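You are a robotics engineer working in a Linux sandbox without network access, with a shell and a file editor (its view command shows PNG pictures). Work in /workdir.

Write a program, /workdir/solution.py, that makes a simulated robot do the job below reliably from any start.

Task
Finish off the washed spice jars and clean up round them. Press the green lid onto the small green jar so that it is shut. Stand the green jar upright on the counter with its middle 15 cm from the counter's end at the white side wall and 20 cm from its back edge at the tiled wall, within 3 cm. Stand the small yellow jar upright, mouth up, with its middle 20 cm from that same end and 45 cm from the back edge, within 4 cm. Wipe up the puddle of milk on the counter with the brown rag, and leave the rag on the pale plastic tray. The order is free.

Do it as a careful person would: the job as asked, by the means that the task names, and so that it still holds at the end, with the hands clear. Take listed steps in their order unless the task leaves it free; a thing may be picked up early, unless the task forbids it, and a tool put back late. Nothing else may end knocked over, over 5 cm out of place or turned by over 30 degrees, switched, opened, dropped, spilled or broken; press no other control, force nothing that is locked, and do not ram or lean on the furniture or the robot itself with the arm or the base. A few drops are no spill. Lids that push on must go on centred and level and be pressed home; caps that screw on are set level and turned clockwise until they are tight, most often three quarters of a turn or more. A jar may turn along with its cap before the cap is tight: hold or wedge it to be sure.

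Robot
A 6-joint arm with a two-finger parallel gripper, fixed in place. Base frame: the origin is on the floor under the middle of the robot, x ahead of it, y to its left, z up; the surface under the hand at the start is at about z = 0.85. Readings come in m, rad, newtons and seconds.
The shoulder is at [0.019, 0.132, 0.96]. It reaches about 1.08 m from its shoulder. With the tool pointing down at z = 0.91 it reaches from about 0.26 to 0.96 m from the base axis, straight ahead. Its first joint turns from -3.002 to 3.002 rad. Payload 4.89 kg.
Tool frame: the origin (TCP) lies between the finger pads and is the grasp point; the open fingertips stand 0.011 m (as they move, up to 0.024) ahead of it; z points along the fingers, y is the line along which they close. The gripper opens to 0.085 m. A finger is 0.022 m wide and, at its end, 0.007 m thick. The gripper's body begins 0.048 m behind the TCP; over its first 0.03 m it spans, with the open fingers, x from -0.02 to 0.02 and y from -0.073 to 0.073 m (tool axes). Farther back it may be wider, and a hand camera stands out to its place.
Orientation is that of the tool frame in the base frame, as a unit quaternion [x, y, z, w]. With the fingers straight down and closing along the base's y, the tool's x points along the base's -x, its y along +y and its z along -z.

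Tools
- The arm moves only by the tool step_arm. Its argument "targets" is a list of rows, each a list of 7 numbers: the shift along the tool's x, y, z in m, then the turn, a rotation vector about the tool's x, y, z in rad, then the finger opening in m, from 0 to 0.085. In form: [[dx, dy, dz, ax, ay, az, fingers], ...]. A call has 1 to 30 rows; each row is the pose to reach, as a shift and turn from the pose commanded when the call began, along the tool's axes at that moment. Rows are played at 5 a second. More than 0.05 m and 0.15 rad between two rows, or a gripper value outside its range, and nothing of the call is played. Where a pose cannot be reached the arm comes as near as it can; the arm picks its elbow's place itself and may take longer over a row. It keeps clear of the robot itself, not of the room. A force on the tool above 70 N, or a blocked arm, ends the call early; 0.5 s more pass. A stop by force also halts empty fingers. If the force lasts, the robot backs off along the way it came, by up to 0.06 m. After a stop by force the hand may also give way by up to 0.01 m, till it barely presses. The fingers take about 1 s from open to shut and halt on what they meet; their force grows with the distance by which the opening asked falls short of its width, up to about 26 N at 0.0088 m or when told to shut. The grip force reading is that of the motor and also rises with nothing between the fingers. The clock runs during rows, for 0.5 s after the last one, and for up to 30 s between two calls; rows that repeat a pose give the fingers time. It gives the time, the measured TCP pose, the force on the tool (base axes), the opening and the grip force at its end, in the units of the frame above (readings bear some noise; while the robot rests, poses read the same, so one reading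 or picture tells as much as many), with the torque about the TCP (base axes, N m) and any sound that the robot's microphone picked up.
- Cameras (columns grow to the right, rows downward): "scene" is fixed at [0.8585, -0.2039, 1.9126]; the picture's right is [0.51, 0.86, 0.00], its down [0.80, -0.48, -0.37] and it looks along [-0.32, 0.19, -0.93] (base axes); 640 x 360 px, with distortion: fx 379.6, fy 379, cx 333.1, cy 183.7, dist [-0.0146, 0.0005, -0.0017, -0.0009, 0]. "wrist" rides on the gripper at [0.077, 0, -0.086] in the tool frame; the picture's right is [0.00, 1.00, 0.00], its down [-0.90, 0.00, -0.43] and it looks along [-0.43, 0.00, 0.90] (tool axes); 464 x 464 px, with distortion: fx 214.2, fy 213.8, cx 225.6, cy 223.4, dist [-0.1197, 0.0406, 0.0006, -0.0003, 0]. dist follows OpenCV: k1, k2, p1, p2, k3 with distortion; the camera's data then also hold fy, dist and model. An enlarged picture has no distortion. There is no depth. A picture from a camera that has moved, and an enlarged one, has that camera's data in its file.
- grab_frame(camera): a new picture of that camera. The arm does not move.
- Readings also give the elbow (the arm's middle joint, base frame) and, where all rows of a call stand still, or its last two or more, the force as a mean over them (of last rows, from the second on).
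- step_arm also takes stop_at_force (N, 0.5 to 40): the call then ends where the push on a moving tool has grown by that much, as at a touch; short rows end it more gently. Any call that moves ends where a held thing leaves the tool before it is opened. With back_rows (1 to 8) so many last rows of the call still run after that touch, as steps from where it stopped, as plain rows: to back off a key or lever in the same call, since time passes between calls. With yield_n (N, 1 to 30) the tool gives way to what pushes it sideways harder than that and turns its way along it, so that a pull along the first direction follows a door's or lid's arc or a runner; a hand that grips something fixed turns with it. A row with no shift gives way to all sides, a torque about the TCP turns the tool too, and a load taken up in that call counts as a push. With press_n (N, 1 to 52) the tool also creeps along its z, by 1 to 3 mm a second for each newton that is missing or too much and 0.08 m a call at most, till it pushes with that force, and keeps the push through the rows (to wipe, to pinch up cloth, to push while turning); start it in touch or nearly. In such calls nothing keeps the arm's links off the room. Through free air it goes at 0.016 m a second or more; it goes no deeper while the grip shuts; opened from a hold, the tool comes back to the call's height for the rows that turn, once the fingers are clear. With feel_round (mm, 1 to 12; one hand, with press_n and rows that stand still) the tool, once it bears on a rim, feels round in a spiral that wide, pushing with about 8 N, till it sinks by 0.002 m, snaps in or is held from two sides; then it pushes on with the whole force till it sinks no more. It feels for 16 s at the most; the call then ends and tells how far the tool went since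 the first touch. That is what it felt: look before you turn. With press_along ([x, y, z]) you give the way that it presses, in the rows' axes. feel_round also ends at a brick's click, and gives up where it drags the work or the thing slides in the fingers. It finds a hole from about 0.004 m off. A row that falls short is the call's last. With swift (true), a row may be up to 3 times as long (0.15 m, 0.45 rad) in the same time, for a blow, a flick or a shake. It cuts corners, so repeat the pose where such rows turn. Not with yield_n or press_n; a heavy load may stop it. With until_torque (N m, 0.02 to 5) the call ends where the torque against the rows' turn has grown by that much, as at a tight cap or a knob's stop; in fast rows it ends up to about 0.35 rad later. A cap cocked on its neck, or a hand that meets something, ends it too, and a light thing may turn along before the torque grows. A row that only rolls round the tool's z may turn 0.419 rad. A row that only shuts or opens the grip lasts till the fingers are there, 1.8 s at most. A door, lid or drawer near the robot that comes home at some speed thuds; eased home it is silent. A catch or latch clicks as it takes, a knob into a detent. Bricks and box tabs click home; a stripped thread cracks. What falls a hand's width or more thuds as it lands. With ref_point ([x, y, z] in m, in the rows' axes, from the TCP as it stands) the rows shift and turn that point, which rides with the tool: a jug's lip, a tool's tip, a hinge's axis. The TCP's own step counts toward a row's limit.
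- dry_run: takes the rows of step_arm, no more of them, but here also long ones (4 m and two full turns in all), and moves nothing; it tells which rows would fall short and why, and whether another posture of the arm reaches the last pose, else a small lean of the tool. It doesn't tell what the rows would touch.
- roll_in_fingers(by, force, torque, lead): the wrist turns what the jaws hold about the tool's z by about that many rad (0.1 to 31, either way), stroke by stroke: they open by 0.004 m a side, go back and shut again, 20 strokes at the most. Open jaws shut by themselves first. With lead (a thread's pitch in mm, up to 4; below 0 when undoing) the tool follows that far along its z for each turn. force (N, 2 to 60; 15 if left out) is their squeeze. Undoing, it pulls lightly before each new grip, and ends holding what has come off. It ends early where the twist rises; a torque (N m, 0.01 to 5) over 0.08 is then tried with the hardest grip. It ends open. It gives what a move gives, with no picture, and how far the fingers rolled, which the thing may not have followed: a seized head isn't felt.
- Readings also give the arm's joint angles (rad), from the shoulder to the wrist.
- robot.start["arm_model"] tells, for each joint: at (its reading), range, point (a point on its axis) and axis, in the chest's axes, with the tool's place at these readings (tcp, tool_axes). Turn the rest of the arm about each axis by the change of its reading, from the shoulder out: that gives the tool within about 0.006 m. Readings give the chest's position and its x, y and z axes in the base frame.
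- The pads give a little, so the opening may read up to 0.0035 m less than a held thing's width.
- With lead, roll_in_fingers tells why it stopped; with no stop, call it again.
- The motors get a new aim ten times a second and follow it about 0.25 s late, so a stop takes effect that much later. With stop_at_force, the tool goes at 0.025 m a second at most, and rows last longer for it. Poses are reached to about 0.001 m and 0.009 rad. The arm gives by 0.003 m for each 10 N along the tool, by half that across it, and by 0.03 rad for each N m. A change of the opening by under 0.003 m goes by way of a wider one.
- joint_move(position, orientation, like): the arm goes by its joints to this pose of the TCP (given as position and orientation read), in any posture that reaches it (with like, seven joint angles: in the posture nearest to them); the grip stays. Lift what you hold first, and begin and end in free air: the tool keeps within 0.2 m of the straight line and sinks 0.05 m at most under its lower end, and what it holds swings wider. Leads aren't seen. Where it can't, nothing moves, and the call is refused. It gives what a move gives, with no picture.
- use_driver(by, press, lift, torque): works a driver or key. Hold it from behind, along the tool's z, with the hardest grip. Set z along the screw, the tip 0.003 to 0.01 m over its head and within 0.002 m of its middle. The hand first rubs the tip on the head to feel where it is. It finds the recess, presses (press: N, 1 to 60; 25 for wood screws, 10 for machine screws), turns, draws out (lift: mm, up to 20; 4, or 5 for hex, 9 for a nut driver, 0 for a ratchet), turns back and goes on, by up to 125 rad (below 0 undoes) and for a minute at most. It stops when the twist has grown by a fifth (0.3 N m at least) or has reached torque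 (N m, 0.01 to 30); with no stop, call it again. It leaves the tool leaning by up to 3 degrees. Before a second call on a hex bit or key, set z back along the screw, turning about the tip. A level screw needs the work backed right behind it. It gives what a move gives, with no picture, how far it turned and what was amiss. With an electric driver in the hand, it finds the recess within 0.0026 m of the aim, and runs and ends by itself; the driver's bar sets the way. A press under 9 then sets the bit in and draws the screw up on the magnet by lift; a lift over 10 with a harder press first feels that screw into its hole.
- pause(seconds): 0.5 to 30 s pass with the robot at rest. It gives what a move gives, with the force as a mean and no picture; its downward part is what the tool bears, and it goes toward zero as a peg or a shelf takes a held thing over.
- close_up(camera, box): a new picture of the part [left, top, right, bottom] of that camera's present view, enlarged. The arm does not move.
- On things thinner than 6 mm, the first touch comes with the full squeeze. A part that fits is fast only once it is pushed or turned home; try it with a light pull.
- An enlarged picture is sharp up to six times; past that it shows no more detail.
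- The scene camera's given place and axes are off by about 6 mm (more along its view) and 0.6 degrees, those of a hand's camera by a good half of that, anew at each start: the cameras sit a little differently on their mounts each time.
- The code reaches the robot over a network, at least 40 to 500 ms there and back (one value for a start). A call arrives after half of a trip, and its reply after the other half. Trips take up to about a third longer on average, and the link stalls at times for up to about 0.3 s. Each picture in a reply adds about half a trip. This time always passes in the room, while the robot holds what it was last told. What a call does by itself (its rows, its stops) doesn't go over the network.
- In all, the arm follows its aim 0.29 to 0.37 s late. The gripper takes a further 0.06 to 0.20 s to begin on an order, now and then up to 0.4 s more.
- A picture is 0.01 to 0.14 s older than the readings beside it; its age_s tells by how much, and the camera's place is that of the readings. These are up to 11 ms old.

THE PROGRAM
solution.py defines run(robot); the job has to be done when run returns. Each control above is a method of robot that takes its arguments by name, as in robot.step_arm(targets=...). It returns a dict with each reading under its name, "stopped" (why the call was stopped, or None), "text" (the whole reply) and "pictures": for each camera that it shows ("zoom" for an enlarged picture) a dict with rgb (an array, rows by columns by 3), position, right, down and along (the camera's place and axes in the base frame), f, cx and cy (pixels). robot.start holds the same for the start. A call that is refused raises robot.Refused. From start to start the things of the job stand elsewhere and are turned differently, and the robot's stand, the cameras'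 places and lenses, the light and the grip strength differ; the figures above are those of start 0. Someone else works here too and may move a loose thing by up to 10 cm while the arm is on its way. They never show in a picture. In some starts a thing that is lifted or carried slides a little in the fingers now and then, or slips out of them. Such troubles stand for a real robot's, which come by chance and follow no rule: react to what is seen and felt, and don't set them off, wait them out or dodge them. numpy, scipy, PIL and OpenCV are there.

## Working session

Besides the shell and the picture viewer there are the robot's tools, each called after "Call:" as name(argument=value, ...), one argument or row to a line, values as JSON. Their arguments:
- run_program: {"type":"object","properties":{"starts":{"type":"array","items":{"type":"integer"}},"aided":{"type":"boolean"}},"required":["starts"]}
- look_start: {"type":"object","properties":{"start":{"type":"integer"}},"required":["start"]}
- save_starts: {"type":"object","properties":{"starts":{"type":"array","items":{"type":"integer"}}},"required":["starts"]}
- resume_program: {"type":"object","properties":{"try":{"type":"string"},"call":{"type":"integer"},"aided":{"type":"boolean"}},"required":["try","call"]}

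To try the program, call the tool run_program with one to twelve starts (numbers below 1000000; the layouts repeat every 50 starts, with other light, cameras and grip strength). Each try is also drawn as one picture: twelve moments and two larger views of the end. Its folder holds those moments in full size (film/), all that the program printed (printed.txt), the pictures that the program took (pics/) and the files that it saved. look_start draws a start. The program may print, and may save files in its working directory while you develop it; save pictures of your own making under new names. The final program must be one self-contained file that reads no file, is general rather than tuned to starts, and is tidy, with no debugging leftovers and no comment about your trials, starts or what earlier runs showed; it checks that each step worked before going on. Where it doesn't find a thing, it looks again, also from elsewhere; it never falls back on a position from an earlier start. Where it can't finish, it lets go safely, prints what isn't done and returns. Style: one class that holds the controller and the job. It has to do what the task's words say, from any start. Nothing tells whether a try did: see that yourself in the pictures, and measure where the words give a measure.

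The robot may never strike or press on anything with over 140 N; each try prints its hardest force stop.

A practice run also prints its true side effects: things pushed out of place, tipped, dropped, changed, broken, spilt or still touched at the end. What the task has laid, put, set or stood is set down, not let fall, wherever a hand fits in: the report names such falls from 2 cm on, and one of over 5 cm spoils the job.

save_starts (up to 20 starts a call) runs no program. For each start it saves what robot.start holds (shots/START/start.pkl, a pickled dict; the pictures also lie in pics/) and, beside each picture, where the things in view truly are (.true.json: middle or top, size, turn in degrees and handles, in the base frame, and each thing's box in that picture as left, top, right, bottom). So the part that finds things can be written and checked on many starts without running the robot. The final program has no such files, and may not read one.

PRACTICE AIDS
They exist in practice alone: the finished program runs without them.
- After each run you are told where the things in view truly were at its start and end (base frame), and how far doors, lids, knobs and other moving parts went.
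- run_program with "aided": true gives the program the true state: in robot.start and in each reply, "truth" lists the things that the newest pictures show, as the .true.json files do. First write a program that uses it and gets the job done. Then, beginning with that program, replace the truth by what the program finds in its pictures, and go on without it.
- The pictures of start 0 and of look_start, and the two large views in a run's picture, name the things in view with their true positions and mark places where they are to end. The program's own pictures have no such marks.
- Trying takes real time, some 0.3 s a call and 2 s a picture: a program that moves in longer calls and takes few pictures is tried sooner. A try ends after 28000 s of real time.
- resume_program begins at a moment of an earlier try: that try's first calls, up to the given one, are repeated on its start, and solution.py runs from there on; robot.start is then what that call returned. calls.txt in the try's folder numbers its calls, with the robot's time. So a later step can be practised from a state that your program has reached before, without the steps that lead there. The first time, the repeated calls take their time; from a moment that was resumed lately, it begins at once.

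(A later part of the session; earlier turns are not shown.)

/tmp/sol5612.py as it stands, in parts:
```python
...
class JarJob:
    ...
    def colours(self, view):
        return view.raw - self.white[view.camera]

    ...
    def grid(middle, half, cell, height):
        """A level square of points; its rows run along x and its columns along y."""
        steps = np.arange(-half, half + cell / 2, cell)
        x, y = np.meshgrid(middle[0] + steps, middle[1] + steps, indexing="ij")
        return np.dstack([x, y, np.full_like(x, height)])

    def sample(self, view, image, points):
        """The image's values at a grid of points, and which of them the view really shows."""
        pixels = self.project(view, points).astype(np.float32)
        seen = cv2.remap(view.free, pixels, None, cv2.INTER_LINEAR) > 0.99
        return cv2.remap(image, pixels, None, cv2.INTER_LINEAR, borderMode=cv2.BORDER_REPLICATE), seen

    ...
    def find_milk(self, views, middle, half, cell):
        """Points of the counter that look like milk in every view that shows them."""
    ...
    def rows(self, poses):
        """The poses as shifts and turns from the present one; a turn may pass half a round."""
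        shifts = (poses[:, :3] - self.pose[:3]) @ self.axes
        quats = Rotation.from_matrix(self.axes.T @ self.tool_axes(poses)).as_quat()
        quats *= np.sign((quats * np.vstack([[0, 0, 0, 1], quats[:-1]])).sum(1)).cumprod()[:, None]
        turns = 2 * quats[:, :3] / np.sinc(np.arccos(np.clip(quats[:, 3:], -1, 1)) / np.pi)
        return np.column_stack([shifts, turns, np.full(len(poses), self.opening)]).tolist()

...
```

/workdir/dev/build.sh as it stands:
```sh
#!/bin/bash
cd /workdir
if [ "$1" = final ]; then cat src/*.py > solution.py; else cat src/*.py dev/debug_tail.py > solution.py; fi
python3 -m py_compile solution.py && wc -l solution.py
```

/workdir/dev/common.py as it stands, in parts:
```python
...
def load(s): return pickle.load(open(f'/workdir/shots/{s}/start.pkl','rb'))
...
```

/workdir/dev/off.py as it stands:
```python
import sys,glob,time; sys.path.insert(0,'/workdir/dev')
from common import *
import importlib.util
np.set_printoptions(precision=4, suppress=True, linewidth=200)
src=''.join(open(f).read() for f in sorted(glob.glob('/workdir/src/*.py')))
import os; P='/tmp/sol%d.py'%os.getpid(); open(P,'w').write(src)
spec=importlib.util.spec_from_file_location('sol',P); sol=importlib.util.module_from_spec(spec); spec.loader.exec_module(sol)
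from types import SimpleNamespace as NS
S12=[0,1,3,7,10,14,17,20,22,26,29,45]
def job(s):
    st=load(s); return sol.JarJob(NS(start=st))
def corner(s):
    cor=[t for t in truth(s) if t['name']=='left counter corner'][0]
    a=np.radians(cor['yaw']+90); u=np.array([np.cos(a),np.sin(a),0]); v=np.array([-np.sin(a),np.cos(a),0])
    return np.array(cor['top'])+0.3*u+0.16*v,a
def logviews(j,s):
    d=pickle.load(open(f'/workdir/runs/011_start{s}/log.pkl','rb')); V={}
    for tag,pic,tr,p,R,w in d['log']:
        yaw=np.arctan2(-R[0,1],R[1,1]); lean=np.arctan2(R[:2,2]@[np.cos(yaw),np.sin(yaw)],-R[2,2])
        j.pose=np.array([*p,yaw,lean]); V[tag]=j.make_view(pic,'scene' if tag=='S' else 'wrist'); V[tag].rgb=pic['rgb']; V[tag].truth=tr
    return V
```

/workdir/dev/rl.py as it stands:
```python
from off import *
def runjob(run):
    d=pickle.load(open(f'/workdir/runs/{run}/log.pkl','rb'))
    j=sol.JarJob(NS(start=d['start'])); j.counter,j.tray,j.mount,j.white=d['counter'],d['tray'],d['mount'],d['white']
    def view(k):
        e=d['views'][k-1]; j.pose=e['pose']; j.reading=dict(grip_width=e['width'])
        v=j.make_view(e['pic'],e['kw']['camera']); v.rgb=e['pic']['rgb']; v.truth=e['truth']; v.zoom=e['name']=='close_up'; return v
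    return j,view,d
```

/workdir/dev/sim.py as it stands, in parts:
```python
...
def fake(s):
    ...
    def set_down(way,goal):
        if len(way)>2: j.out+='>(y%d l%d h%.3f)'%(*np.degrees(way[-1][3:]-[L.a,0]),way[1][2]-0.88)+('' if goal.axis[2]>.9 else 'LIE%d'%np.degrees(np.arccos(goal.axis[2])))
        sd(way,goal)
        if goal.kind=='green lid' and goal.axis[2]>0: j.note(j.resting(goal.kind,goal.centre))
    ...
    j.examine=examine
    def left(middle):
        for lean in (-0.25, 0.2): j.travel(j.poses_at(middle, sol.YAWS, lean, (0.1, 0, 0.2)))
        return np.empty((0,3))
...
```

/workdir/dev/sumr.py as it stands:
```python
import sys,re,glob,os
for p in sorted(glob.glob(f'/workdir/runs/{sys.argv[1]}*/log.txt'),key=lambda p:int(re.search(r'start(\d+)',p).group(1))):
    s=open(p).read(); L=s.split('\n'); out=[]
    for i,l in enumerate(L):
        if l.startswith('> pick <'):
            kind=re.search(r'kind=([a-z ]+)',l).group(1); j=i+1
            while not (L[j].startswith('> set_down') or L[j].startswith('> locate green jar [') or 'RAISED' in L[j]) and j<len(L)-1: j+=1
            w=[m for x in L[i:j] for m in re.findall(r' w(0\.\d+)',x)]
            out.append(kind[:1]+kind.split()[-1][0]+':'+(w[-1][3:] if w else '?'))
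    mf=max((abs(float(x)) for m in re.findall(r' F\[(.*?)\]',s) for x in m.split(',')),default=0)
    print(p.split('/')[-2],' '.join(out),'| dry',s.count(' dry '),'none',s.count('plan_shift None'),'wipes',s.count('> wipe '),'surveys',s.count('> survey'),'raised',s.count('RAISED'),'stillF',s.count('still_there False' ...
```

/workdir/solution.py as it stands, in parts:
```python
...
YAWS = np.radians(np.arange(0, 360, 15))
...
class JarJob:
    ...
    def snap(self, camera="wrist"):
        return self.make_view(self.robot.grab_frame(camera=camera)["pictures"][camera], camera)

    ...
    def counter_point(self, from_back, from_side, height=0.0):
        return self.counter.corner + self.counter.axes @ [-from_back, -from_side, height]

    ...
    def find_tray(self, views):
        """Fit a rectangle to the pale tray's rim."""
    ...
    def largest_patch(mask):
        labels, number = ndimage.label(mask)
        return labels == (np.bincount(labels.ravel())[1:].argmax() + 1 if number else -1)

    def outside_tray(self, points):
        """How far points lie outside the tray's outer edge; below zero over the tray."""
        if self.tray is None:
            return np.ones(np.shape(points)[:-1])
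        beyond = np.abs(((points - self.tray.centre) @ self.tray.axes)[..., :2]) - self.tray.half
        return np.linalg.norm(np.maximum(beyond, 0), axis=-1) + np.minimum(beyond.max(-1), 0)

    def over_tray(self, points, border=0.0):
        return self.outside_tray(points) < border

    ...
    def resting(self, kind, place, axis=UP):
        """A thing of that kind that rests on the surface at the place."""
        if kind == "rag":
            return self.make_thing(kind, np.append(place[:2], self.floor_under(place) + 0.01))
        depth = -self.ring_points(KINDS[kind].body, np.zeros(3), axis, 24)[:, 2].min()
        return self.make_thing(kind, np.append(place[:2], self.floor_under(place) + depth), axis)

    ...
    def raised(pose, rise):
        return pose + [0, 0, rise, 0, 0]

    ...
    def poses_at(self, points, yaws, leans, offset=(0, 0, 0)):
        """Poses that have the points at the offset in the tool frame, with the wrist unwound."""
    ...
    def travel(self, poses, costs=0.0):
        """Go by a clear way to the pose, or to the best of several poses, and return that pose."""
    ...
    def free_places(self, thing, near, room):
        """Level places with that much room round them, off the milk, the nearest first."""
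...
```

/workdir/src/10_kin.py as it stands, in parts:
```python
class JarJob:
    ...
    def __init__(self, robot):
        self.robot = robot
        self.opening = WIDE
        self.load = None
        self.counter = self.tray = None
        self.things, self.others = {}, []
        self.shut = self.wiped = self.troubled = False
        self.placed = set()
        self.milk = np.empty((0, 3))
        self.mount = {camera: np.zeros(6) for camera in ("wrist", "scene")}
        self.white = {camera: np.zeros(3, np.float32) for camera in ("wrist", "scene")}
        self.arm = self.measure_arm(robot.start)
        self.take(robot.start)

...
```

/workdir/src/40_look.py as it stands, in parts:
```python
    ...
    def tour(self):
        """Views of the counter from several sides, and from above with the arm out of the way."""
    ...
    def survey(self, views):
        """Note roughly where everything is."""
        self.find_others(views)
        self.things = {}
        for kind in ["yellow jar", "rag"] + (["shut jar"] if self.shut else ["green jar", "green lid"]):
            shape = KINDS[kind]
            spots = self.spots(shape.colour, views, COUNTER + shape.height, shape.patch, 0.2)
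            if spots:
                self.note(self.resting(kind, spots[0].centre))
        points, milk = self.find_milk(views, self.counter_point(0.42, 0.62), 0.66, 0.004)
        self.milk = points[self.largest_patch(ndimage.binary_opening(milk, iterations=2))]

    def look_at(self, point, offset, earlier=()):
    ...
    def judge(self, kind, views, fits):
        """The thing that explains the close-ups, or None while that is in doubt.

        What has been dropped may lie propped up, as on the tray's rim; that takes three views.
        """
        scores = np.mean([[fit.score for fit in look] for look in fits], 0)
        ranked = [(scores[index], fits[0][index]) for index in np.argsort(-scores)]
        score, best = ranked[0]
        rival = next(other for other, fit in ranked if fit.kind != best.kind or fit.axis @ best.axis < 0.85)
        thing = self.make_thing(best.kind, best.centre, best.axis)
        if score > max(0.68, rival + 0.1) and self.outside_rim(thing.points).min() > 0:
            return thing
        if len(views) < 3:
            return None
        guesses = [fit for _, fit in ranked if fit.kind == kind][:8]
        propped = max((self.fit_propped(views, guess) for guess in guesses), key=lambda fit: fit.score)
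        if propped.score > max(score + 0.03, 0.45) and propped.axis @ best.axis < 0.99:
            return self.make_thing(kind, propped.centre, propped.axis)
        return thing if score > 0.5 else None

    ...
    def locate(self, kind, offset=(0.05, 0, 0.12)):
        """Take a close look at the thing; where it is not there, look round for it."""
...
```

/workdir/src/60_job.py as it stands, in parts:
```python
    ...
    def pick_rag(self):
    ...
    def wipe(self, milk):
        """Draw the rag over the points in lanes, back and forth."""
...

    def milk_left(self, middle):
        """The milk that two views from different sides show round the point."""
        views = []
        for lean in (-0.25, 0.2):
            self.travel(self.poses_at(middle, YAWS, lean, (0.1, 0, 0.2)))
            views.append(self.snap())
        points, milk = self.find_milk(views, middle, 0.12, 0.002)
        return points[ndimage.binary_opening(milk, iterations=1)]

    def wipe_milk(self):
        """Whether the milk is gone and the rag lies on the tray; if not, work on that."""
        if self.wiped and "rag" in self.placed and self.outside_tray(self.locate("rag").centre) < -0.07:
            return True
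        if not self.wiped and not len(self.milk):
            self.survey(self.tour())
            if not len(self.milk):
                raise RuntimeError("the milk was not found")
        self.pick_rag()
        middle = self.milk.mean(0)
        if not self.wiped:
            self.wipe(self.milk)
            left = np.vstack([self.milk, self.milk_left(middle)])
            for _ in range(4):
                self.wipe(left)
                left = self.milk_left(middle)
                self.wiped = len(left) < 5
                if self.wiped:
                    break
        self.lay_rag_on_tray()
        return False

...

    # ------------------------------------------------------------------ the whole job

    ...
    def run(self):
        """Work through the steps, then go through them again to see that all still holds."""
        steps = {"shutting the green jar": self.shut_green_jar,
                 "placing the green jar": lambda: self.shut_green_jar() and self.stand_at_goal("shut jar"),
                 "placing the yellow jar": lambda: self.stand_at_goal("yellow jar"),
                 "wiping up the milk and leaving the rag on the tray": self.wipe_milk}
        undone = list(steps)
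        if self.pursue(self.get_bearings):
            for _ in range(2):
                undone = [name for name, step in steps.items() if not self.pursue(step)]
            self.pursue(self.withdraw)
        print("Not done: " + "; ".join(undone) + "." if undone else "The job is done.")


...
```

View /workdir/runs/017_start9/film.png

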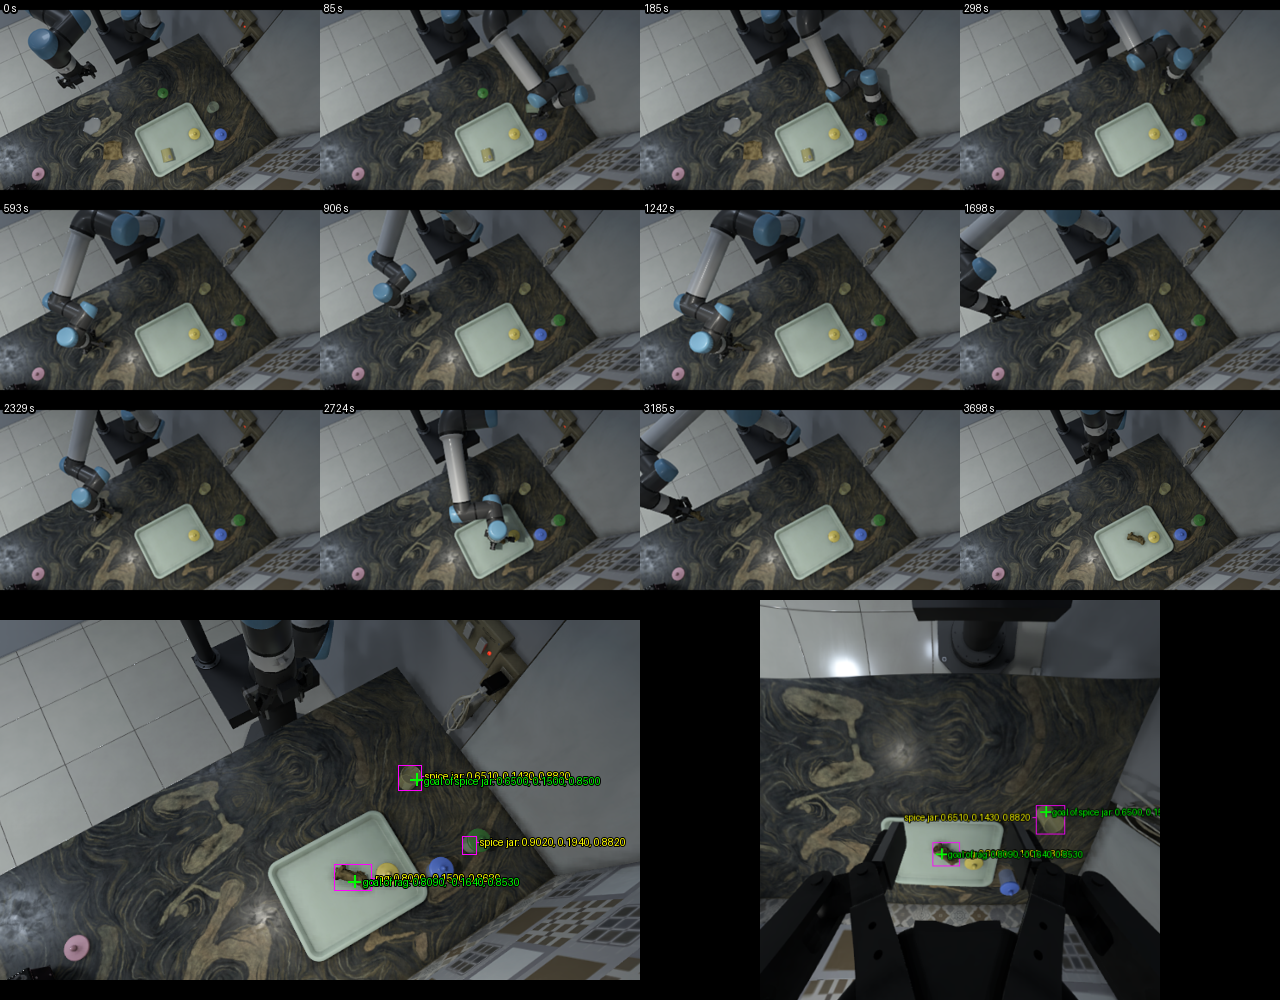

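```bash
cd /workdir && cat > /tmp/t4.py <<'E'
import sys; sys.path.insert(0,'/workdir/dev')
from rl import *
import cv2
j,view,d=runjob('017_start9'); mid=np.array([0.502,-0.5093,0.85]); rows=[]
print(j.white)
for ks in ((39,40),(43,44)):
    vs=[view(k) for k in ks]; P,m=j.find_milk(vs,mid,0.12,0.002); mo=sol.ndimage.binary_opening(m,iterations=1); r=[]
    for v in vs:
        im,seen=j.sample(v,v.rgb[...,::-1].copy(),P); r.append(np.clip(im*1.6,0,255).astype(np.uint8))
        c,_=j.sample(v,j.colours(v),P); dark=np.percentile(j.colours(v)[...,0][v.free>.5],25); print(ks,'left',(c[mo].mean(0)-[dark,0,0]).round(3),P[mo].mean(0))
    r.append(np.dstack([m*255,mo*255,mo*255]).astype(np.uint8)); rows.append(np.hstack(r))
cv2.imwrite('view/m.png',cv2.resize(np.vstack(rows),None,fx=3,fy=3,interpolation=cv2.INTER_NEAREST))
v=view(4); P=j.grid(mid,0.02,0.002,0.85); c,s=j.sample(v,j.colours(v),P); print('real milk',c.mean((0,1))-[np.percentile(j.colours(v)[...,0][v.free>.5],25),0,0],s.mean())
E
python3 /tmp/t4.py; ls -la --time-style=full-iso runs/017_start*/film.png | awk '{print $7,$9}'; for s in 0 2; do grep -n "fit_propped <\|< fit_propped\|RAISED\|< locate\|INJECT" runs/017_start$s/log.txt | grep -v "> fit" | cut -c1-190 | head -32; done
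```

```text
{'wrist': array([0.    , 0.0145, 0.071 ], dtype=float32), 'scene': array([ 0.    , -0.0087,  0.0724], dtype=float32)}
(39, 40) left [ 0.637  0.057 -0.033] [ 0.5885 -0.4799  0.85  ]
(39, 40) left [ 0.789  0.068 -0.048] [ 0.5885 -0.4799  0.85  ]
(43, 44) left [ 0.67   0.044 -0.034] [ 0.58   -0.4603  0.85  ]
(43, 44) left [ 0.694  0.062 -0.042] [ 0.58   -0.4603  0.85  ]
real milk [ 0.9122 -0.0298 -0.0716] 1.0
00:00:00.000000000 runs/017_start0/film.png
00:00:00.000000000 runs/017_start11/film.png
00:00:00.000000000 runs/017_start2/film.png
00:00:00.000000000 runs/017_start3/film.png
00:00:00.000000000 runs/017_start40/film.png
00:00:00.000000000 runs/017_start9/film.png
21:< locate <kind=green lid centre=[ 0.3933 -0.0194  0.865 ] axis=[0. 0. 1.] top=0.880> | truth jar lid err [1.3 0.6 0. ] tilt 0 cpu 5.1
27:< locate <kind=green jar centre=[ 0.4431 -0.1121  0.882 ] axis=[0. 0. 1.] top=0.915> | truth spice jar err [1.1 0.9 0. ] tilt 0 cpu 2.3
45:< locate <kind=green jar centre=[ 0.4432 -0.1125  0.882 ] axis=[0. 0. 1.] top=0.915> | truth spice jar err [1.2 0.5 0. ] tilt 0 cpu 2.8
59:< locate <kind=shut jar centre=[ 0.4438 -0.1139  0.882 ] axis=[0. 0. 1.] top=0.939> | truth spice jar err [1.8 0.1 0. ] tilt 0 cpu 4.7
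74:!! INJECT drop shut jar
78:< set_down RAISED RuntimeError('the shut jar slipped out of the fingers')
79:< shift RAISED RuntimeError('the shut jar slipped out of the fingers')
91:< locate <kind=shut jar centre=[ 0.6415 -0.0242  0.882 ] axis=[-0.2535  0.9617  0.1045] top=0.917> | truth spice jar err [ 0.5 -0.2  1. ] tilt 84 cpu 3.9
113:< fit_propped <kind=shut jar centre=[ 0.6408 -0.0247  0.8865] axis=[-0.2836  0.9205  0.2689] score=0.385> | truth spice jar err [-0.2 -0.7  5.5] tilt 84 cpu 0.9
115:< fit_propped <kind=shut jar centre=[ 0.6459 -0.0073  0.8811] axis=[-0.9495  0.3063  0.068 ] score=0.241> | truth spice jar err [ 4.9 16.7  0.1] tilt 84 cpu 0.9
117:< fit_propped <kind=shut jar centre=[ 0.6306 -0.0129  0.8863] axis=[0.6927 0.7184 0.0638] score=0.203> | truth spice jar err [-10.4  11.1   5.3] tilt 84 cpu 1.1
119:< fit_propped <kind=shut jar centre=[0.6451 0.0442 0.8855] axis=[ 0.1694 -0.9712 -0.1678] score=0.147> | truth jar lid err [14.1 28.2 -0.5] tilt 84 cpu 0.8
121:< fit_propped <kind=shut jar centre=[ 0.6391 -0.0142  0.8905] axis=[ 0.1219 -0.0274  0.9922] score=0.131> | truth spice jar err [-1.9  9.8  9.5] tilt 84 cpu 0.6
123:< fit_propped <kind=shut jar centre=[ 0.6511 -0.0095  0.8842] axis=[-0.9533  0.2716 -0.1323] score=0.260> | truth spice jar err [10.1 14.5  3.2] tilt 84 cpu 0.6
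125:< fit_propped <kind=shut jar centre=[ 0.63   -0.0116  0.8831] axis=[0.6768 0.7338 0.0586] score=0.198> | truth spice jar err [-11.   12.4   2.1] tilt 84 cpu 1.0
127:< fit_propped <kind=shut jar centre=[0.6461 0.0132 0.8834] axis=[-0.3069 -0.9095  0.2803] score=0.187> | truth jar lid err [15.1 -2.8 -2.6] tilt 84 cpu 1.2
144:< locate <kind=shut jar centre=[ 0.6425 -0.0239  0.882 ] axis=[-0.2459  0.9636  0.1045] top=0.917> | truth spice jar err [1.5 0.1 1. ] tilt 84 cpu 25.1
171:< fit_propped <kind=shut jar centre=[ 0.6414 -0.0246  0.8798] axis=[-0.2567  0.9657  0.0395] score=0.463> | truth spice jar err [ 0.4 -0.6 -1.2] tilt 84 cpu 2.3
173:< fit_propped <kind=shut jar centre=[ 0.6411 -0.0237  0.8799] axis=[-0.2514  0.9589  0.1313] score=0.429> | truth spice jar err [ 0.1  0.3 -1.1] tilt 84 cpu 1.3
175:< fit_propped <kind=shut jar centre=[ 0.6457 -0.0068  0.8802] axis=[-0.9529  0.2789  0.1192] score=0.206> | truth spice jar err [ 4.7 17.2 -0.8] tilt 84 cpu 0.7
177:< fit_propped <kind=shut jar centre=[ 0.6298 -0.0089  0.8783] axis=[0.684  0.7262 0.0689] score=0.203> | truth spice jar err [-11.2  15.1  -2.7] tilt 84 cpu 0.8
179:< fit_propped <kind=shut jar centre=[0.6536 0.0238 0.887 ] axis=[-0.2846 -0.958   0.0346] score=0.140> | truth jar lid err [22.6  7.8  1. ] tilt 84 cpu 1.1
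181:< fit_propped <kind=shut jar centre=[0.6677 0.0235 0.8784] axis=[-0.7598 -0.6409  0.1091] score=0.221> | truth jar lid err [-29.3  13.5  11.4] tilt 0 cpu 0.9
183:< fit_propped <kind=shut jar centre=[0.6682 0.0162 0.8848] axis=[-0.7207  0.5434  0.4305] score=0.234> | truth jar lid err [-28.8   6.2  17.8] tilt 0 cpu 1.0
185:< fit_propped <kind=shut jar centre=[0.6678 0.0234 0.879 ] axis=[-0.756  -0.6448  0.1125] score=0.222> | truth jar lid err [-29.2  13.4  12. ] tilt 0 cpu 1.0
186:< locate <kind=shut jar centre=[ 0.6421 -0.0236  0.882 ] axis=[-0.2484  0.963   0.1045] top=0.917> | truth spice jar err [1.1 0.4 1. ] tilt 84 cpu 21.7
215:< fit_propped <kind=shut jar centre=[ 0.6116 -0.0534  0.8835] axis=[0.9988 0.0144 0.0466] score=0.496> | truth spice jar err [-0.4  0.6  2.5] tilt 84 cpu 1.3
217:< fit_propped <kind=shut jar centre=[ 0.6742 -0.0148  0.8823] axis=[-0.8298 -0.5538 -0.0681] score=0.228> | truth jar lid err [-22.8 -24.8  15.3] tilt 0 cpu 0.9
219:< fit_propped <kind=shut jar centre=[ 0.6116 -0.0536  0.8834] axis=[0.9985 0.0084 0.0547] score=0.497> | truth spice jar err [-0.4  0.4  2.4] tilt 84 cpu 1.2
221:< fit_propped <kind=shut jar centre=[ 0.6116 -0.0536  0.8833] axis=[0.9984 0.0097 0.0555] score=0.497> | truth spice jar err [-0.4  0.4  2.3] tilt 84 cpu 1.1
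223:< fit_propped <kind=shut jar centre=[ 0.6246 -0.0635  0.882 ] axis=[ 0.5372  0.8434 -0.0032] score=0.240> | truth spice jar err [12.6 -9.5  1. ] tilt 84 cpu 1.3
225:< fit_propped <kind=shut jar centre=[ 0.6527 -0.0161  0.8867] axis=[-0.4646 -0.8723 -0.1522] score=0.227> | truth jar lid err [-0.3 36.9  0.7] tilt 84 cpu 0.9
15:!! INJECT flip lid
22:< locate <kind=green lid centre=[ 0.5782 -0.0195  0.865 ] axis=[0. 0. 1.] top=0.880> | truth jar lid err [0.2 0.5 0. ] tilt 0 cpu 5.3
58:< locate <kind=green lid centre=[ 0.5782 -0.0188  0.865 ] axis=[0. 0. 1.] top=0.880> | truth jar lid err [0.2 0.2 0. ] tilt 0 cpu 3.9
64:< locate <kind=green jar centre=[0.5941 0.1329 0.882 ] axis=[0. 0. 1.] top=0.915> | truth spice jar err [0.1 0.9 0. ] tilt 0 cpu 2.4
81:< locate <kind=green jar centre=[0.5941 0.1324 0.882 ] axis=[0. 0. 1.] top=0.915> | truth spice jar err [0.1 0.4 0. ] tilt 0 cpu 2.8
94:< locate <kind=shut jar centre=[0.5941 0.1324 0.882 ] axis=[0. 0. 1.] top=0.939> | truth spice jar err [0.1 0.4 0. ] tilt 0 cpu 4.1
118:< locate <kind=shut jar centre=[0.8981 0.2456 0.882 ] axis=[0. 0. 1.] top=0.939> | truth spice jar err [-0.9 -0.4  0. ] tilt 0 cpu 4.0
124:< locate <kind=yellow jar centre=[ 0.8901 -0.1836  0.8806] axis=[ 0.9619 -0.2711  0.0349] top=0.911> | truth spice jar err [-0.9  0.4  1.6] tilt 88 cpu 1.7
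146:< locate <kind=yellow jar centre=[ 0.8882 -0.1818  0.8806] axis=[-0.0129  0.9993  0.0349] top=0.911> | truth spice jar err [-0.8  0.2  1.6] tilt 88 cpu 1.7
170:< locate <kind=yellow jar centre=[0.647  0.1976 0.882 ] axis=[0. 0. 1.] top=0.915> | truth spice jar err [-1.   0.6  0. ] tilt 0 cpu 2.3
175:< locate <kind=rag centre=[ 0.682 -0.42   0.86 ] axis=[0. 0. 1.] top=0.872> | truth rag err [3. 3. 4.] tilt None cpu 0.2
246:< locate <kind=rag centre=[ 0.838 -0.1    0.863] axis=[0. 0. 1.] top=0.875> | truth rag err [ 5.  4. -3.] tilt None cpu 0.2
253:< locate <kind=shut jar centre=[0.8975 0.2457 0.882 ] axis=[0. 0. 1.] top=0.939> | truth spice jar err [-1.5 -0.3  0. ] tilt 0 cpu 5.7
259:< locate <kind=yellow jar centre=[0.6473 0.1966 0.882 ] axis=[0. 0. 1.] top=0.915> | truth spice jar err [-0.7 -0.4  0. ] tilt 0 cpu 1.8
263:< locate <kind=rag centre=[ 0.838 -0.1    0.863] axis=[0. 0. 1.] top=0.875> | truth rag err [ 5.  4. -3.] tilt None cpu 0.2
```

View /workdir/view/m.png

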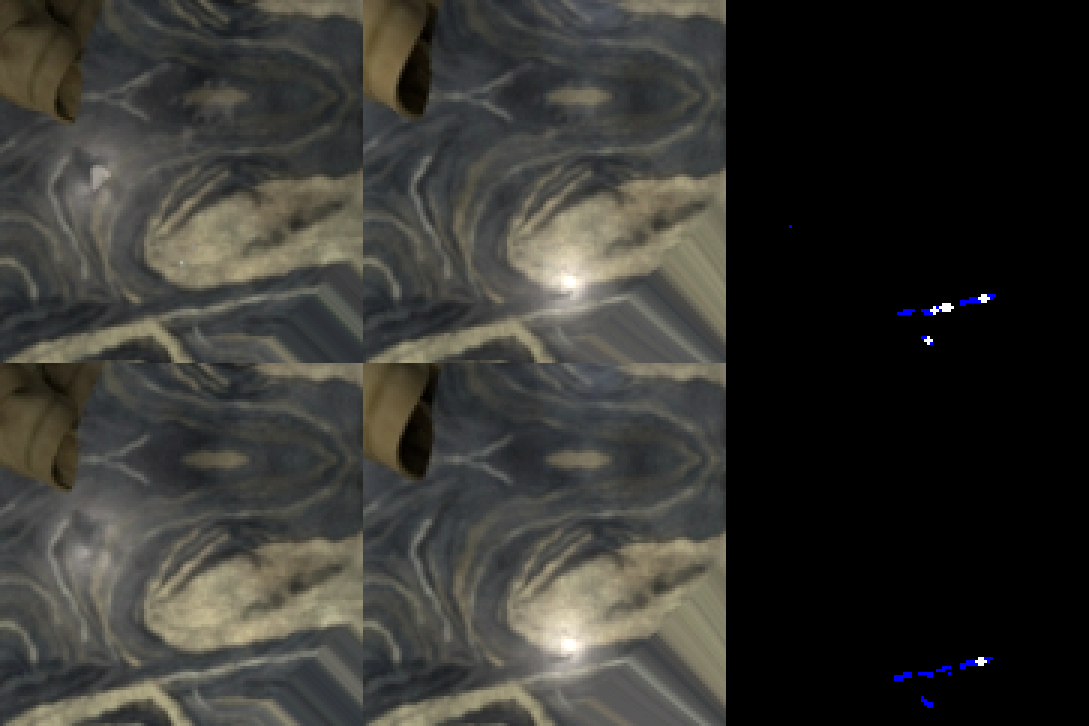

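```bash
cd /workdir && ls -la --time-style=full-iso solution.py runs/017_start*/log.txt /tmp/t4.py | awk '{print $6,$7,$9}'; ls -d --time-style=full-iso -l runs/017* | awk '{print $6,$7,$9}'; grep "< fits" runs/017_start0/log.txt | sed -E 's/centre=[^]]*\]//g' | grep "shut jar" | cut -c1-140 | head -16; grep -n "RAISED" -B6 runs/017_start0/log.txt | tail -12 | cut -c1-200; python3 dev/sumr.py 017
```

```text
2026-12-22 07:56:12.243645864 /tmp/t4.py
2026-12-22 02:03:57.735586334 runs/017_start0/log.txt
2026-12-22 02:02:54.302293145 runs/017_start11/log.txt
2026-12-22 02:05:06.896280201 runs/017_start2/log.txt
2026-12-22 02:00:03.028094490 runs/017_start3/log.txt
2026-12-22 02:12:27.550336055 runs/017_start40/log.txt
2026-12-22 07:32:52.919703287 runs/017_start9/log.txt
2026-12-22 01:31:02.763515703 solution.py
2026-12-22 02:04:51.947588273 runs/017_start0
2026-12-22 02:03:40.831585729 runs/017_start11
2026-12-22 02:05:56.695590588 runs/017_start2
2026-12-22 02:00:46.019579477 runs/017_start3
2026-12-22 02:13:23.027606550 runs/017_start40
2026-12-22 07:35:30.055601440 runs/017_start9
< fits [<kind=shut jar  axis=[-0.5601  0.8218  0.1045] score=0.338>,<kind=shut jar  axis=[0.0232 0.9943 0.1045] score=0.321>] | truth jar li
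< fits [<kind=shut jar  axis=[0. 0. 1.] score=0.922>,<kind=shut jar  axis=[ 0.6967 -0.7097  0.1045] score=0.570>] | truth spice jar err [1.8
< fits [<kind=shut jar  axis=[-0.2535  0.9617  0.1045] score=0.756>,<kind=shut jar  axis=[ 0.2589 -0.9602  0.1045] score=0.415>] | truth spi
< fits [<kind=shut jar  axis=[-0.2641  0.9588  0.1045] score=0.614>,<kind=shut jar  axis=[ 0.3877 -0.9158  0.1045] score=0.358>] | truth spi
< fits [<kind=shut jar  axis=[-0.2421  0.9646  0.1045] score=0.575>,<kind=shut jar  axis=[0. 0. 1.] score=0.292>] | truth spice jar err [-0.
< fits [<kind=shut jar  axis=[-0.61    0.7854  0.1045] score=0.283>,<kind=shut jar  axis=[0. 0. 1.] score=0.278>] | truth jar lid err [-26.3
< fits [<kind=shut jar  axis=[-0.2459  0.9636  0.1045] score=0.738>,<kind=shut jar  axis=[ 0.2247 -0.9688  0.1045] score=0.471>] | truth spi
< fits [<kind=shut jar  axis=[-0.2484  0.963   0.1045] score=0.661>,<kind=shut jar  axis=[0.6383 0.7626 0.1045] score=0.342>] | truth spice 
< fits [<kind=shut jar  axis=[-0.6494  0.7532  0.1045] score=0.298>,<kind=shut jar  axis=[ 0.9643 -0.2431  0.1045] score=0.198>] | truth spi
< fits [<kind=shut jar  axis=[-0.2582  0.9604  0.1045] score=0.630>,<kind=shut jar  axis=[ 0.2665 -0.9581  0.1045] score=0.280>] | truth spi
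< fits [<kind=shut jar  axis=[ 0.9945 -0.0025  0.1045] score=0.642>,<kind=shut jar  axis=[0. 0. 1.] score=0.295>] | truth spice jar err [ 0.
< fits [<kind=shut jar  axis=[0.9944 0.014  0.1045] score=0.545>,<kind=shut jar  axis=[-0.6588 -0.745   0.1045] score=0.390>] | truth spice 
< fits [<kind=shut jar  axis=[ 0.9943 -0.0232  0.1045] score=0.404>,<kind=shut jar  axis=[-0.7142 -0.6921  0.1045] score=0.363>] | truth spi
< fits [<kind=shut jar  axis=[0. 0. 1.] score=0.922>,<kind=shut jar  axis=[-0.9656  0.2379  0.1045] score=0.337>] | truth spice jar err [-0.
< fits [<kind=shut jar  axis=[0. 0. 1.] score=0.923>,<kind=shut jar  axis=[-0.9446  0.311   0.1045] score=0.386>] | truth spice jar err [ 0.
72-  #56 t110 n2  p[0.437, -0.1208, 0.8766] F[0.0, 0.1, 0.2] w0.0540  ['mean force: [0.16, 0.13, 0.1]']
73-> set_down [[ 0.4375 -0.1202  0.9263 -2.3562 -0.9599],[ 0.8897  0.0584  0.9263 -1.9635 -0.9599],[ 0.8897  0.0584  0.9263 -1.9635 -0.9599],[ 0.902   0.237   0.9263 -1.5708 -0.9599],[ 0.902   0.237  
74-!! INJECT drop shut jar
75-  #57 t115 n18  p[0.6562, -0.0331, 0.9272] F[0.0, -0.3, -0.3] w0.0854  ['mean force: [-0.13, -0.18, 0.28]']
76-  #58 t117 n4  p[0.6553, -0.0344, 0.9775] F[-0.6, -1.3, -0.9] w0.0000  
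77-  #59 t118 n2  p[0.6553, -0.0344, 0.9774] F[0.5, 0.7, -0.5] w0.0000  ['mean force: [-0.13, -0.06, 0.14]']
78:< set_down RAISED RuntimeError('the shut jar slipped out of the fingers')
79:< shift RAISED RuntimeError('the shut jar slipped out of the fingers')
017_start0 gl:148 sj:540 sj:539 sj:535 yj:545 yj:547 | dry 1 none 0 wipes 2 surveys 2 raised 2 stillF 1 maxF 7.2 heard ['snap']
017_start2 gl:146 gl:150 sj:534 yj:539 yj:548 | dry 1 none 0 wipes 3 surveys 2 raised 0 stillF 0 maxF 7.4 heard ['snap']
017_start3 gl:532 gl:532 sj:532 yj:549 | dry 1 none 0 wipes 2 surveys 1 raised 0 stillF 0 maxF 8.0 heard ['snap']
017_start9 gj:541 gj:543 gl:150 sj:537 yj:539 yj:546 yj:555 | dry 1 none 0 wipes 70 surveys 1 raised 2 stillF 0 maxF 8.1 heard ['snap']
017_start11 gl:150 gl:143 sj:534 sj:536 sj:536 yj:549 | dry 1 none 0 wipes 2 surveys 1 raised 3 stillF 0 maxF 8.4 heard ['snap']
017_start40 gl:148 gl:150 gl:145 sj:536 yj:539 yj:546 | dry 1 none 0 wipes 4 surveys 1 raised 1 stillF 0 maxF 7.3 heard ['snap']
```

```bash
cd /workdir && cp -r src /tmp/src_bak4 && python3 - <<'E'
def sub(path, old, new):
    s=open(path).read(); assert s.count(old)==1,(path,old,s.count(old)); open(path,'w').write(s.replace(old,new))
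s=open('src/60_job.py').read()
a=s.index('    def milk_left('); b=s.index('    # ------------------------------------------------------------------ the whole job')
s=s[:a]+'''    def milk_left(self):
        """The milk that two views from different sides show where the puddle was."""
        middle, views = self.milk.mean(0), []
        for lean in (-0.25, 0.2):
            self.travel(self.poses_at(middle, YAWS, lean, (0.1, 0, 0.2)))
            views.append(self.snap())
        points, milk = self.find_milk(views, middle, 0.12, 0.002)
        left = points[ndimage.binary_opening(milk)]
        return left[np.linalg.norm(left[:, None] - self.milk, axis=2).min(1) < 0.02]

    def wipe_milk(self):
        """Whether the milk is gone; if not, wipe: twice over all the puddle, then over what is left."""
        if self.wiped:
            return True
        if not len(self.milk):
            self.survey(self.tour())
            if not len(self.milk):
                raise RuntimeError("the milk was not found")
        if not self.load:
            self.pick_rag()
        left = self.milk if self.wipes < 2 else self.milk_left()
        # Specks that outlast several wipes are pale veins of the counter.
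        self.wiped = self.wipes >= 2 and len(left) < (5 if self.wipes < 4 else 40)
        if not self.wiped:
            self.wipe(left)
            self.wipes += 1
        return self.wiped

    def leave_rag(self):
        """Whether the rag lies on the tray; if not, lay it there."""
        if self.tray is None:
            self.find_tray(self.tour())
            if self.tray is None:
                raise RuntimeError("the tray was not found")
        if not self.load:
            if "rag" in self.placed and self.outside_tray(self.locate("rag").centre) < -0.07:
                return True
            self.pick_rag()
        for place in self.free_places(self.load.origin, self.tray.centre, 0.06)[:20]:
            goal = self.resting("rag", place)
            grips = self.grips(goal)
            if self.over_tray(place) and len(grips.poses):
                self.travel(self.raised(grips.poses, 0.06), grips.costs)
                self.set_down([self.pose, self.raised(self.pose, -0.06)], goal)
                return False
        raise RuntimeError("there is no room for the rag on the tray")

'''+s[b:]
s=s.replace('''                 "wiping up the milk and leaving the rag on the tray": self.wipe_milk}''','''                 "wiping up the milk": self.wipe_milk,
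                 "leaving the rag on the tray": self.leave_rag}''')
open('src/60_job.py','w').write(s)
sub('src/10_kin.py',"        self.milk = np.empty((0, 3))\n","        self.milk, self.wipes = np.empty((0, 3)), 0\n")
sub('src/40_look.py','''        points, milk = self.find_milk(views, self.counter_point(0.42, 0.62), 0.66, 0.004)
        self.milk = points[self.largest_patch(ndimage.binary_opening(milk, iterations=2))]
''','''        if not len(self.milk):
            points, milk = self.find_milk(views, self.counter_point(0.42, 0.62), 0.66, 0.004)
            self.milk = points[self.largest_patch(ndimage.binary_opening(milk, iterations=2))]
''')
sub('src/40_look.py','return thing if score > 0.5 else None','return thing if score > 0.42 else None')
sub('dev/sim.py',"def left(middle):\n","def left():\n        middle=j.milk.mean(0)\n")
sub('dev/debug_tail.py',"lay_rag_on_tray","leave_rag")
E
dev/build.sh final; awk 'length>108{print FILENAME": "FNR": "length}' src/*.py; python3 -m pyflakes solution.py 2>&1 | head; grep -h "things" runs/01[4567]*/log.txt | sed 's/.*milk \([0-9]*\).*/\1/' | sort -n | uniq | tr '\n' ' '; sed -n 1,75p solution.py
```

```text
1260 solution.py
src/00_head.py: 41: 115
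src/00_head.py: 45: 111
src/00_head.py: 58: 109
src/25_things.py: 116: 114
src/25_things.py: 128: 113
src/25_things.py: 198: 110
src/40_look.py: 6: 109
src/40_look.py: 28: 110
src/40_look.py: 52: 111
src/40_look.py: 86: 109
src/50_handle.py: 19: 113
src/50_handle.py: 20: 112
src/50_handle.py: 36: 109
src/50_handle.py: 63: 109
src/50_handle.py: 109: 111
src/60_job.py: 22: 109
src/60_job.py: 23: 115
src/60_job.py: 82: 112
src/60_job.py: 115: 116
python3.13: No module named pyflakes
81 84 85 387 388 398 400 402 404 405 406 407 408 409 410 412 413 414 415 417 421 422 430 """Shut and place the spice jars, wipe up the milk and leave the rag on the tray.

A tool pose is (x, y, z, yaw, lean): the fingers always close along a level line, yaw is the
heading that faces away from the hand camera, and lean swings the fingertips toward that heading.
Colours are (light, warm, green) in log units, with the pale tray as the white reference.
"""
import re
from itertools import islice
from types import SimpleNamespace as Record

import cv2
import numpy as np
from scipy import ndimage, optimize
from scipy.spatial.transform import Rotation

COUNTER = 0.85
UP = np.array([0.0, 0.0, 1.0])
WIDE = 0.085

# Goals: distance from the back edge, distance from the side wall, accepted error.
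GOALS = {"shut jar": (0.20, 0.15, 0.02), "yellow jar": (0.45, 0.20, 0.025)}

LID_SEAT = 0.042        # from the jar's middle to the middle of its shut lid
TRAY_FLOOR, TRAY_RIM, TRAY_BORDER = 0.003, 0.02, 0.027

# Shapes as rings of (height along the axis from the thing's middle, radius).
JAR = ((-0.032, 0.023), (-0.030, 0.0254), (0.033, 0.0288))
LID = ((-0.015, 0.032), (-0.010, 0.032), (-0.008, 0.029), (-0.002, 0.008))
KNOB = ((0.008, 0.0075), (0.015, 0.002))
SEATED_LID, SEATED_KNOB = (tuple((h + LID_SEAT, r) for h, r in part) for part in (LID, KNOB))
RAG = ((-0.02, 0.06), (0.012, 0.06))

# Holds: the angle in degrees between the fingers and the thing's axis, the TCP's place along that
# axis and back along the fingers, the width held, the opening before, and a cost that ranks them.
# The costly holds are shallow and narrow, for tight places.
JAR_HOLDS = ([(angle, 0.006 * (abs(angle) < 90), 0.004, 0.054, WIDE, 0) for angle in range(-180, 180, 5)]
             + [(angle, 0.0, 0.015, 0.054, 0.07, 2) for angle in range(-180, 180, 10)])
# The shut jar is held low and aslant, since pads that catch the edge of its lid pry the lid off.
SHUT_JAR_HOLDS = ([(angle, -0.012, 0.011, 0.053, WIDE, 0.02 * max(55 - abs(angle), 0))
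                   for angle in range(-135, 140, 5) if abs(angle) >= 45]
                  + [(angle, -0.012, 0.016, 0.053, 0.072, 2) for angle in range(-120, 130, 10) if abs(angle) >= 50]
                  + [(angle, 0.030, 0.002, 0.063, WIDE, 0.8) for angle in range(-20, 25, 5)])
LID_HOLDS = ([(0, 0.0225, 0.0, 0.014, 0.05, 0)]
             + [(angle, -0.012, 0.007, 0.063, WIDE, 0) for angle in range(-125, 130, 5) if abs(angle) >= 60]
             + [(angle, -0.012, 0.014, 0.063, 0.074, 2) for angle in range(-120, 130, 10) if abs(angle) >= 60])
RAG_HOLDS = [(angle, 0.022, 0.0, 0.004, 0.07, abs(angle) / 10) for angle in (0, -12, 12, -24, 24)]

# For each kind of thing: its colour, the convex parts that make its outline, its whole body, the tilts
# in degrees at which it can rest, the height and radius of its patch of colour, and its holds.
OPEN_JAR = dict(outline=[JAR], body=JAR, tilts=(0, 180, 88), height=0.032, patch=0.029, holds=JAR_HOLDS)
KINDS = {
    "green jar": Record(colour="green jar", **OPEN_JAR),
    "yellow jar": Record(colour="yellow jar", **OPEN_JAR),
    "shut jar": Record(colour="green lid", outline=[JAR, SEATED_LID], body=JAR + SEATED_LID + SEATED_KNOB,
                       tilts=(0, 84), height=0.066, patch=0.03, holds=SHUT_JAR_HOLDS),
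    "green lid": Record(colour="green lid", outline=[LID], body=LID + KNOB,
                        tilts=(0, 142), height=0.012, patch=0.03, holds=LID_HOLDS),
    "rag": Record(colour="rag", outline=[], body=RAG, tilts=(0,), height=0.012, patch=0.04, holds=RAG_HOLDS)}

# The side wall as boxes: from and to what distance from the back edge, above what height over the
# counter, and how far out from the counter's end.
SIDE_WALL = ((0.0, 5.0, -1.0, -0.015),      # the wall itself
             (0.0, 0.80, 0.0, 0.015),       # extra room along the counter
             (0.42, 0.60, 0.06, 0.065),     # the hanging cable
             (0.42, 0.73, 0.26, 0.065))     # switches and socket

MARGIN = 0.010          # least room between the robot and anything that it must not touch
APPROACH = 0.07         # length of the straight run onto a thing
FINGERTIP = 0.024       # reach of the shut fingertips ahead of the TCP
STEEPEST = np.radians(63)
RISES = (0.0, 0.02, 0.035, 0.05, 0.075, 0.11, 0.16, 0.24)
SWERVES = (0.0, -0.1, 0.1, -0.22, 0.22)
YAWS = np.radians(np.arange(0, 360, 15))
BLURS = (0.004, 0.0016, 0.0007)
```

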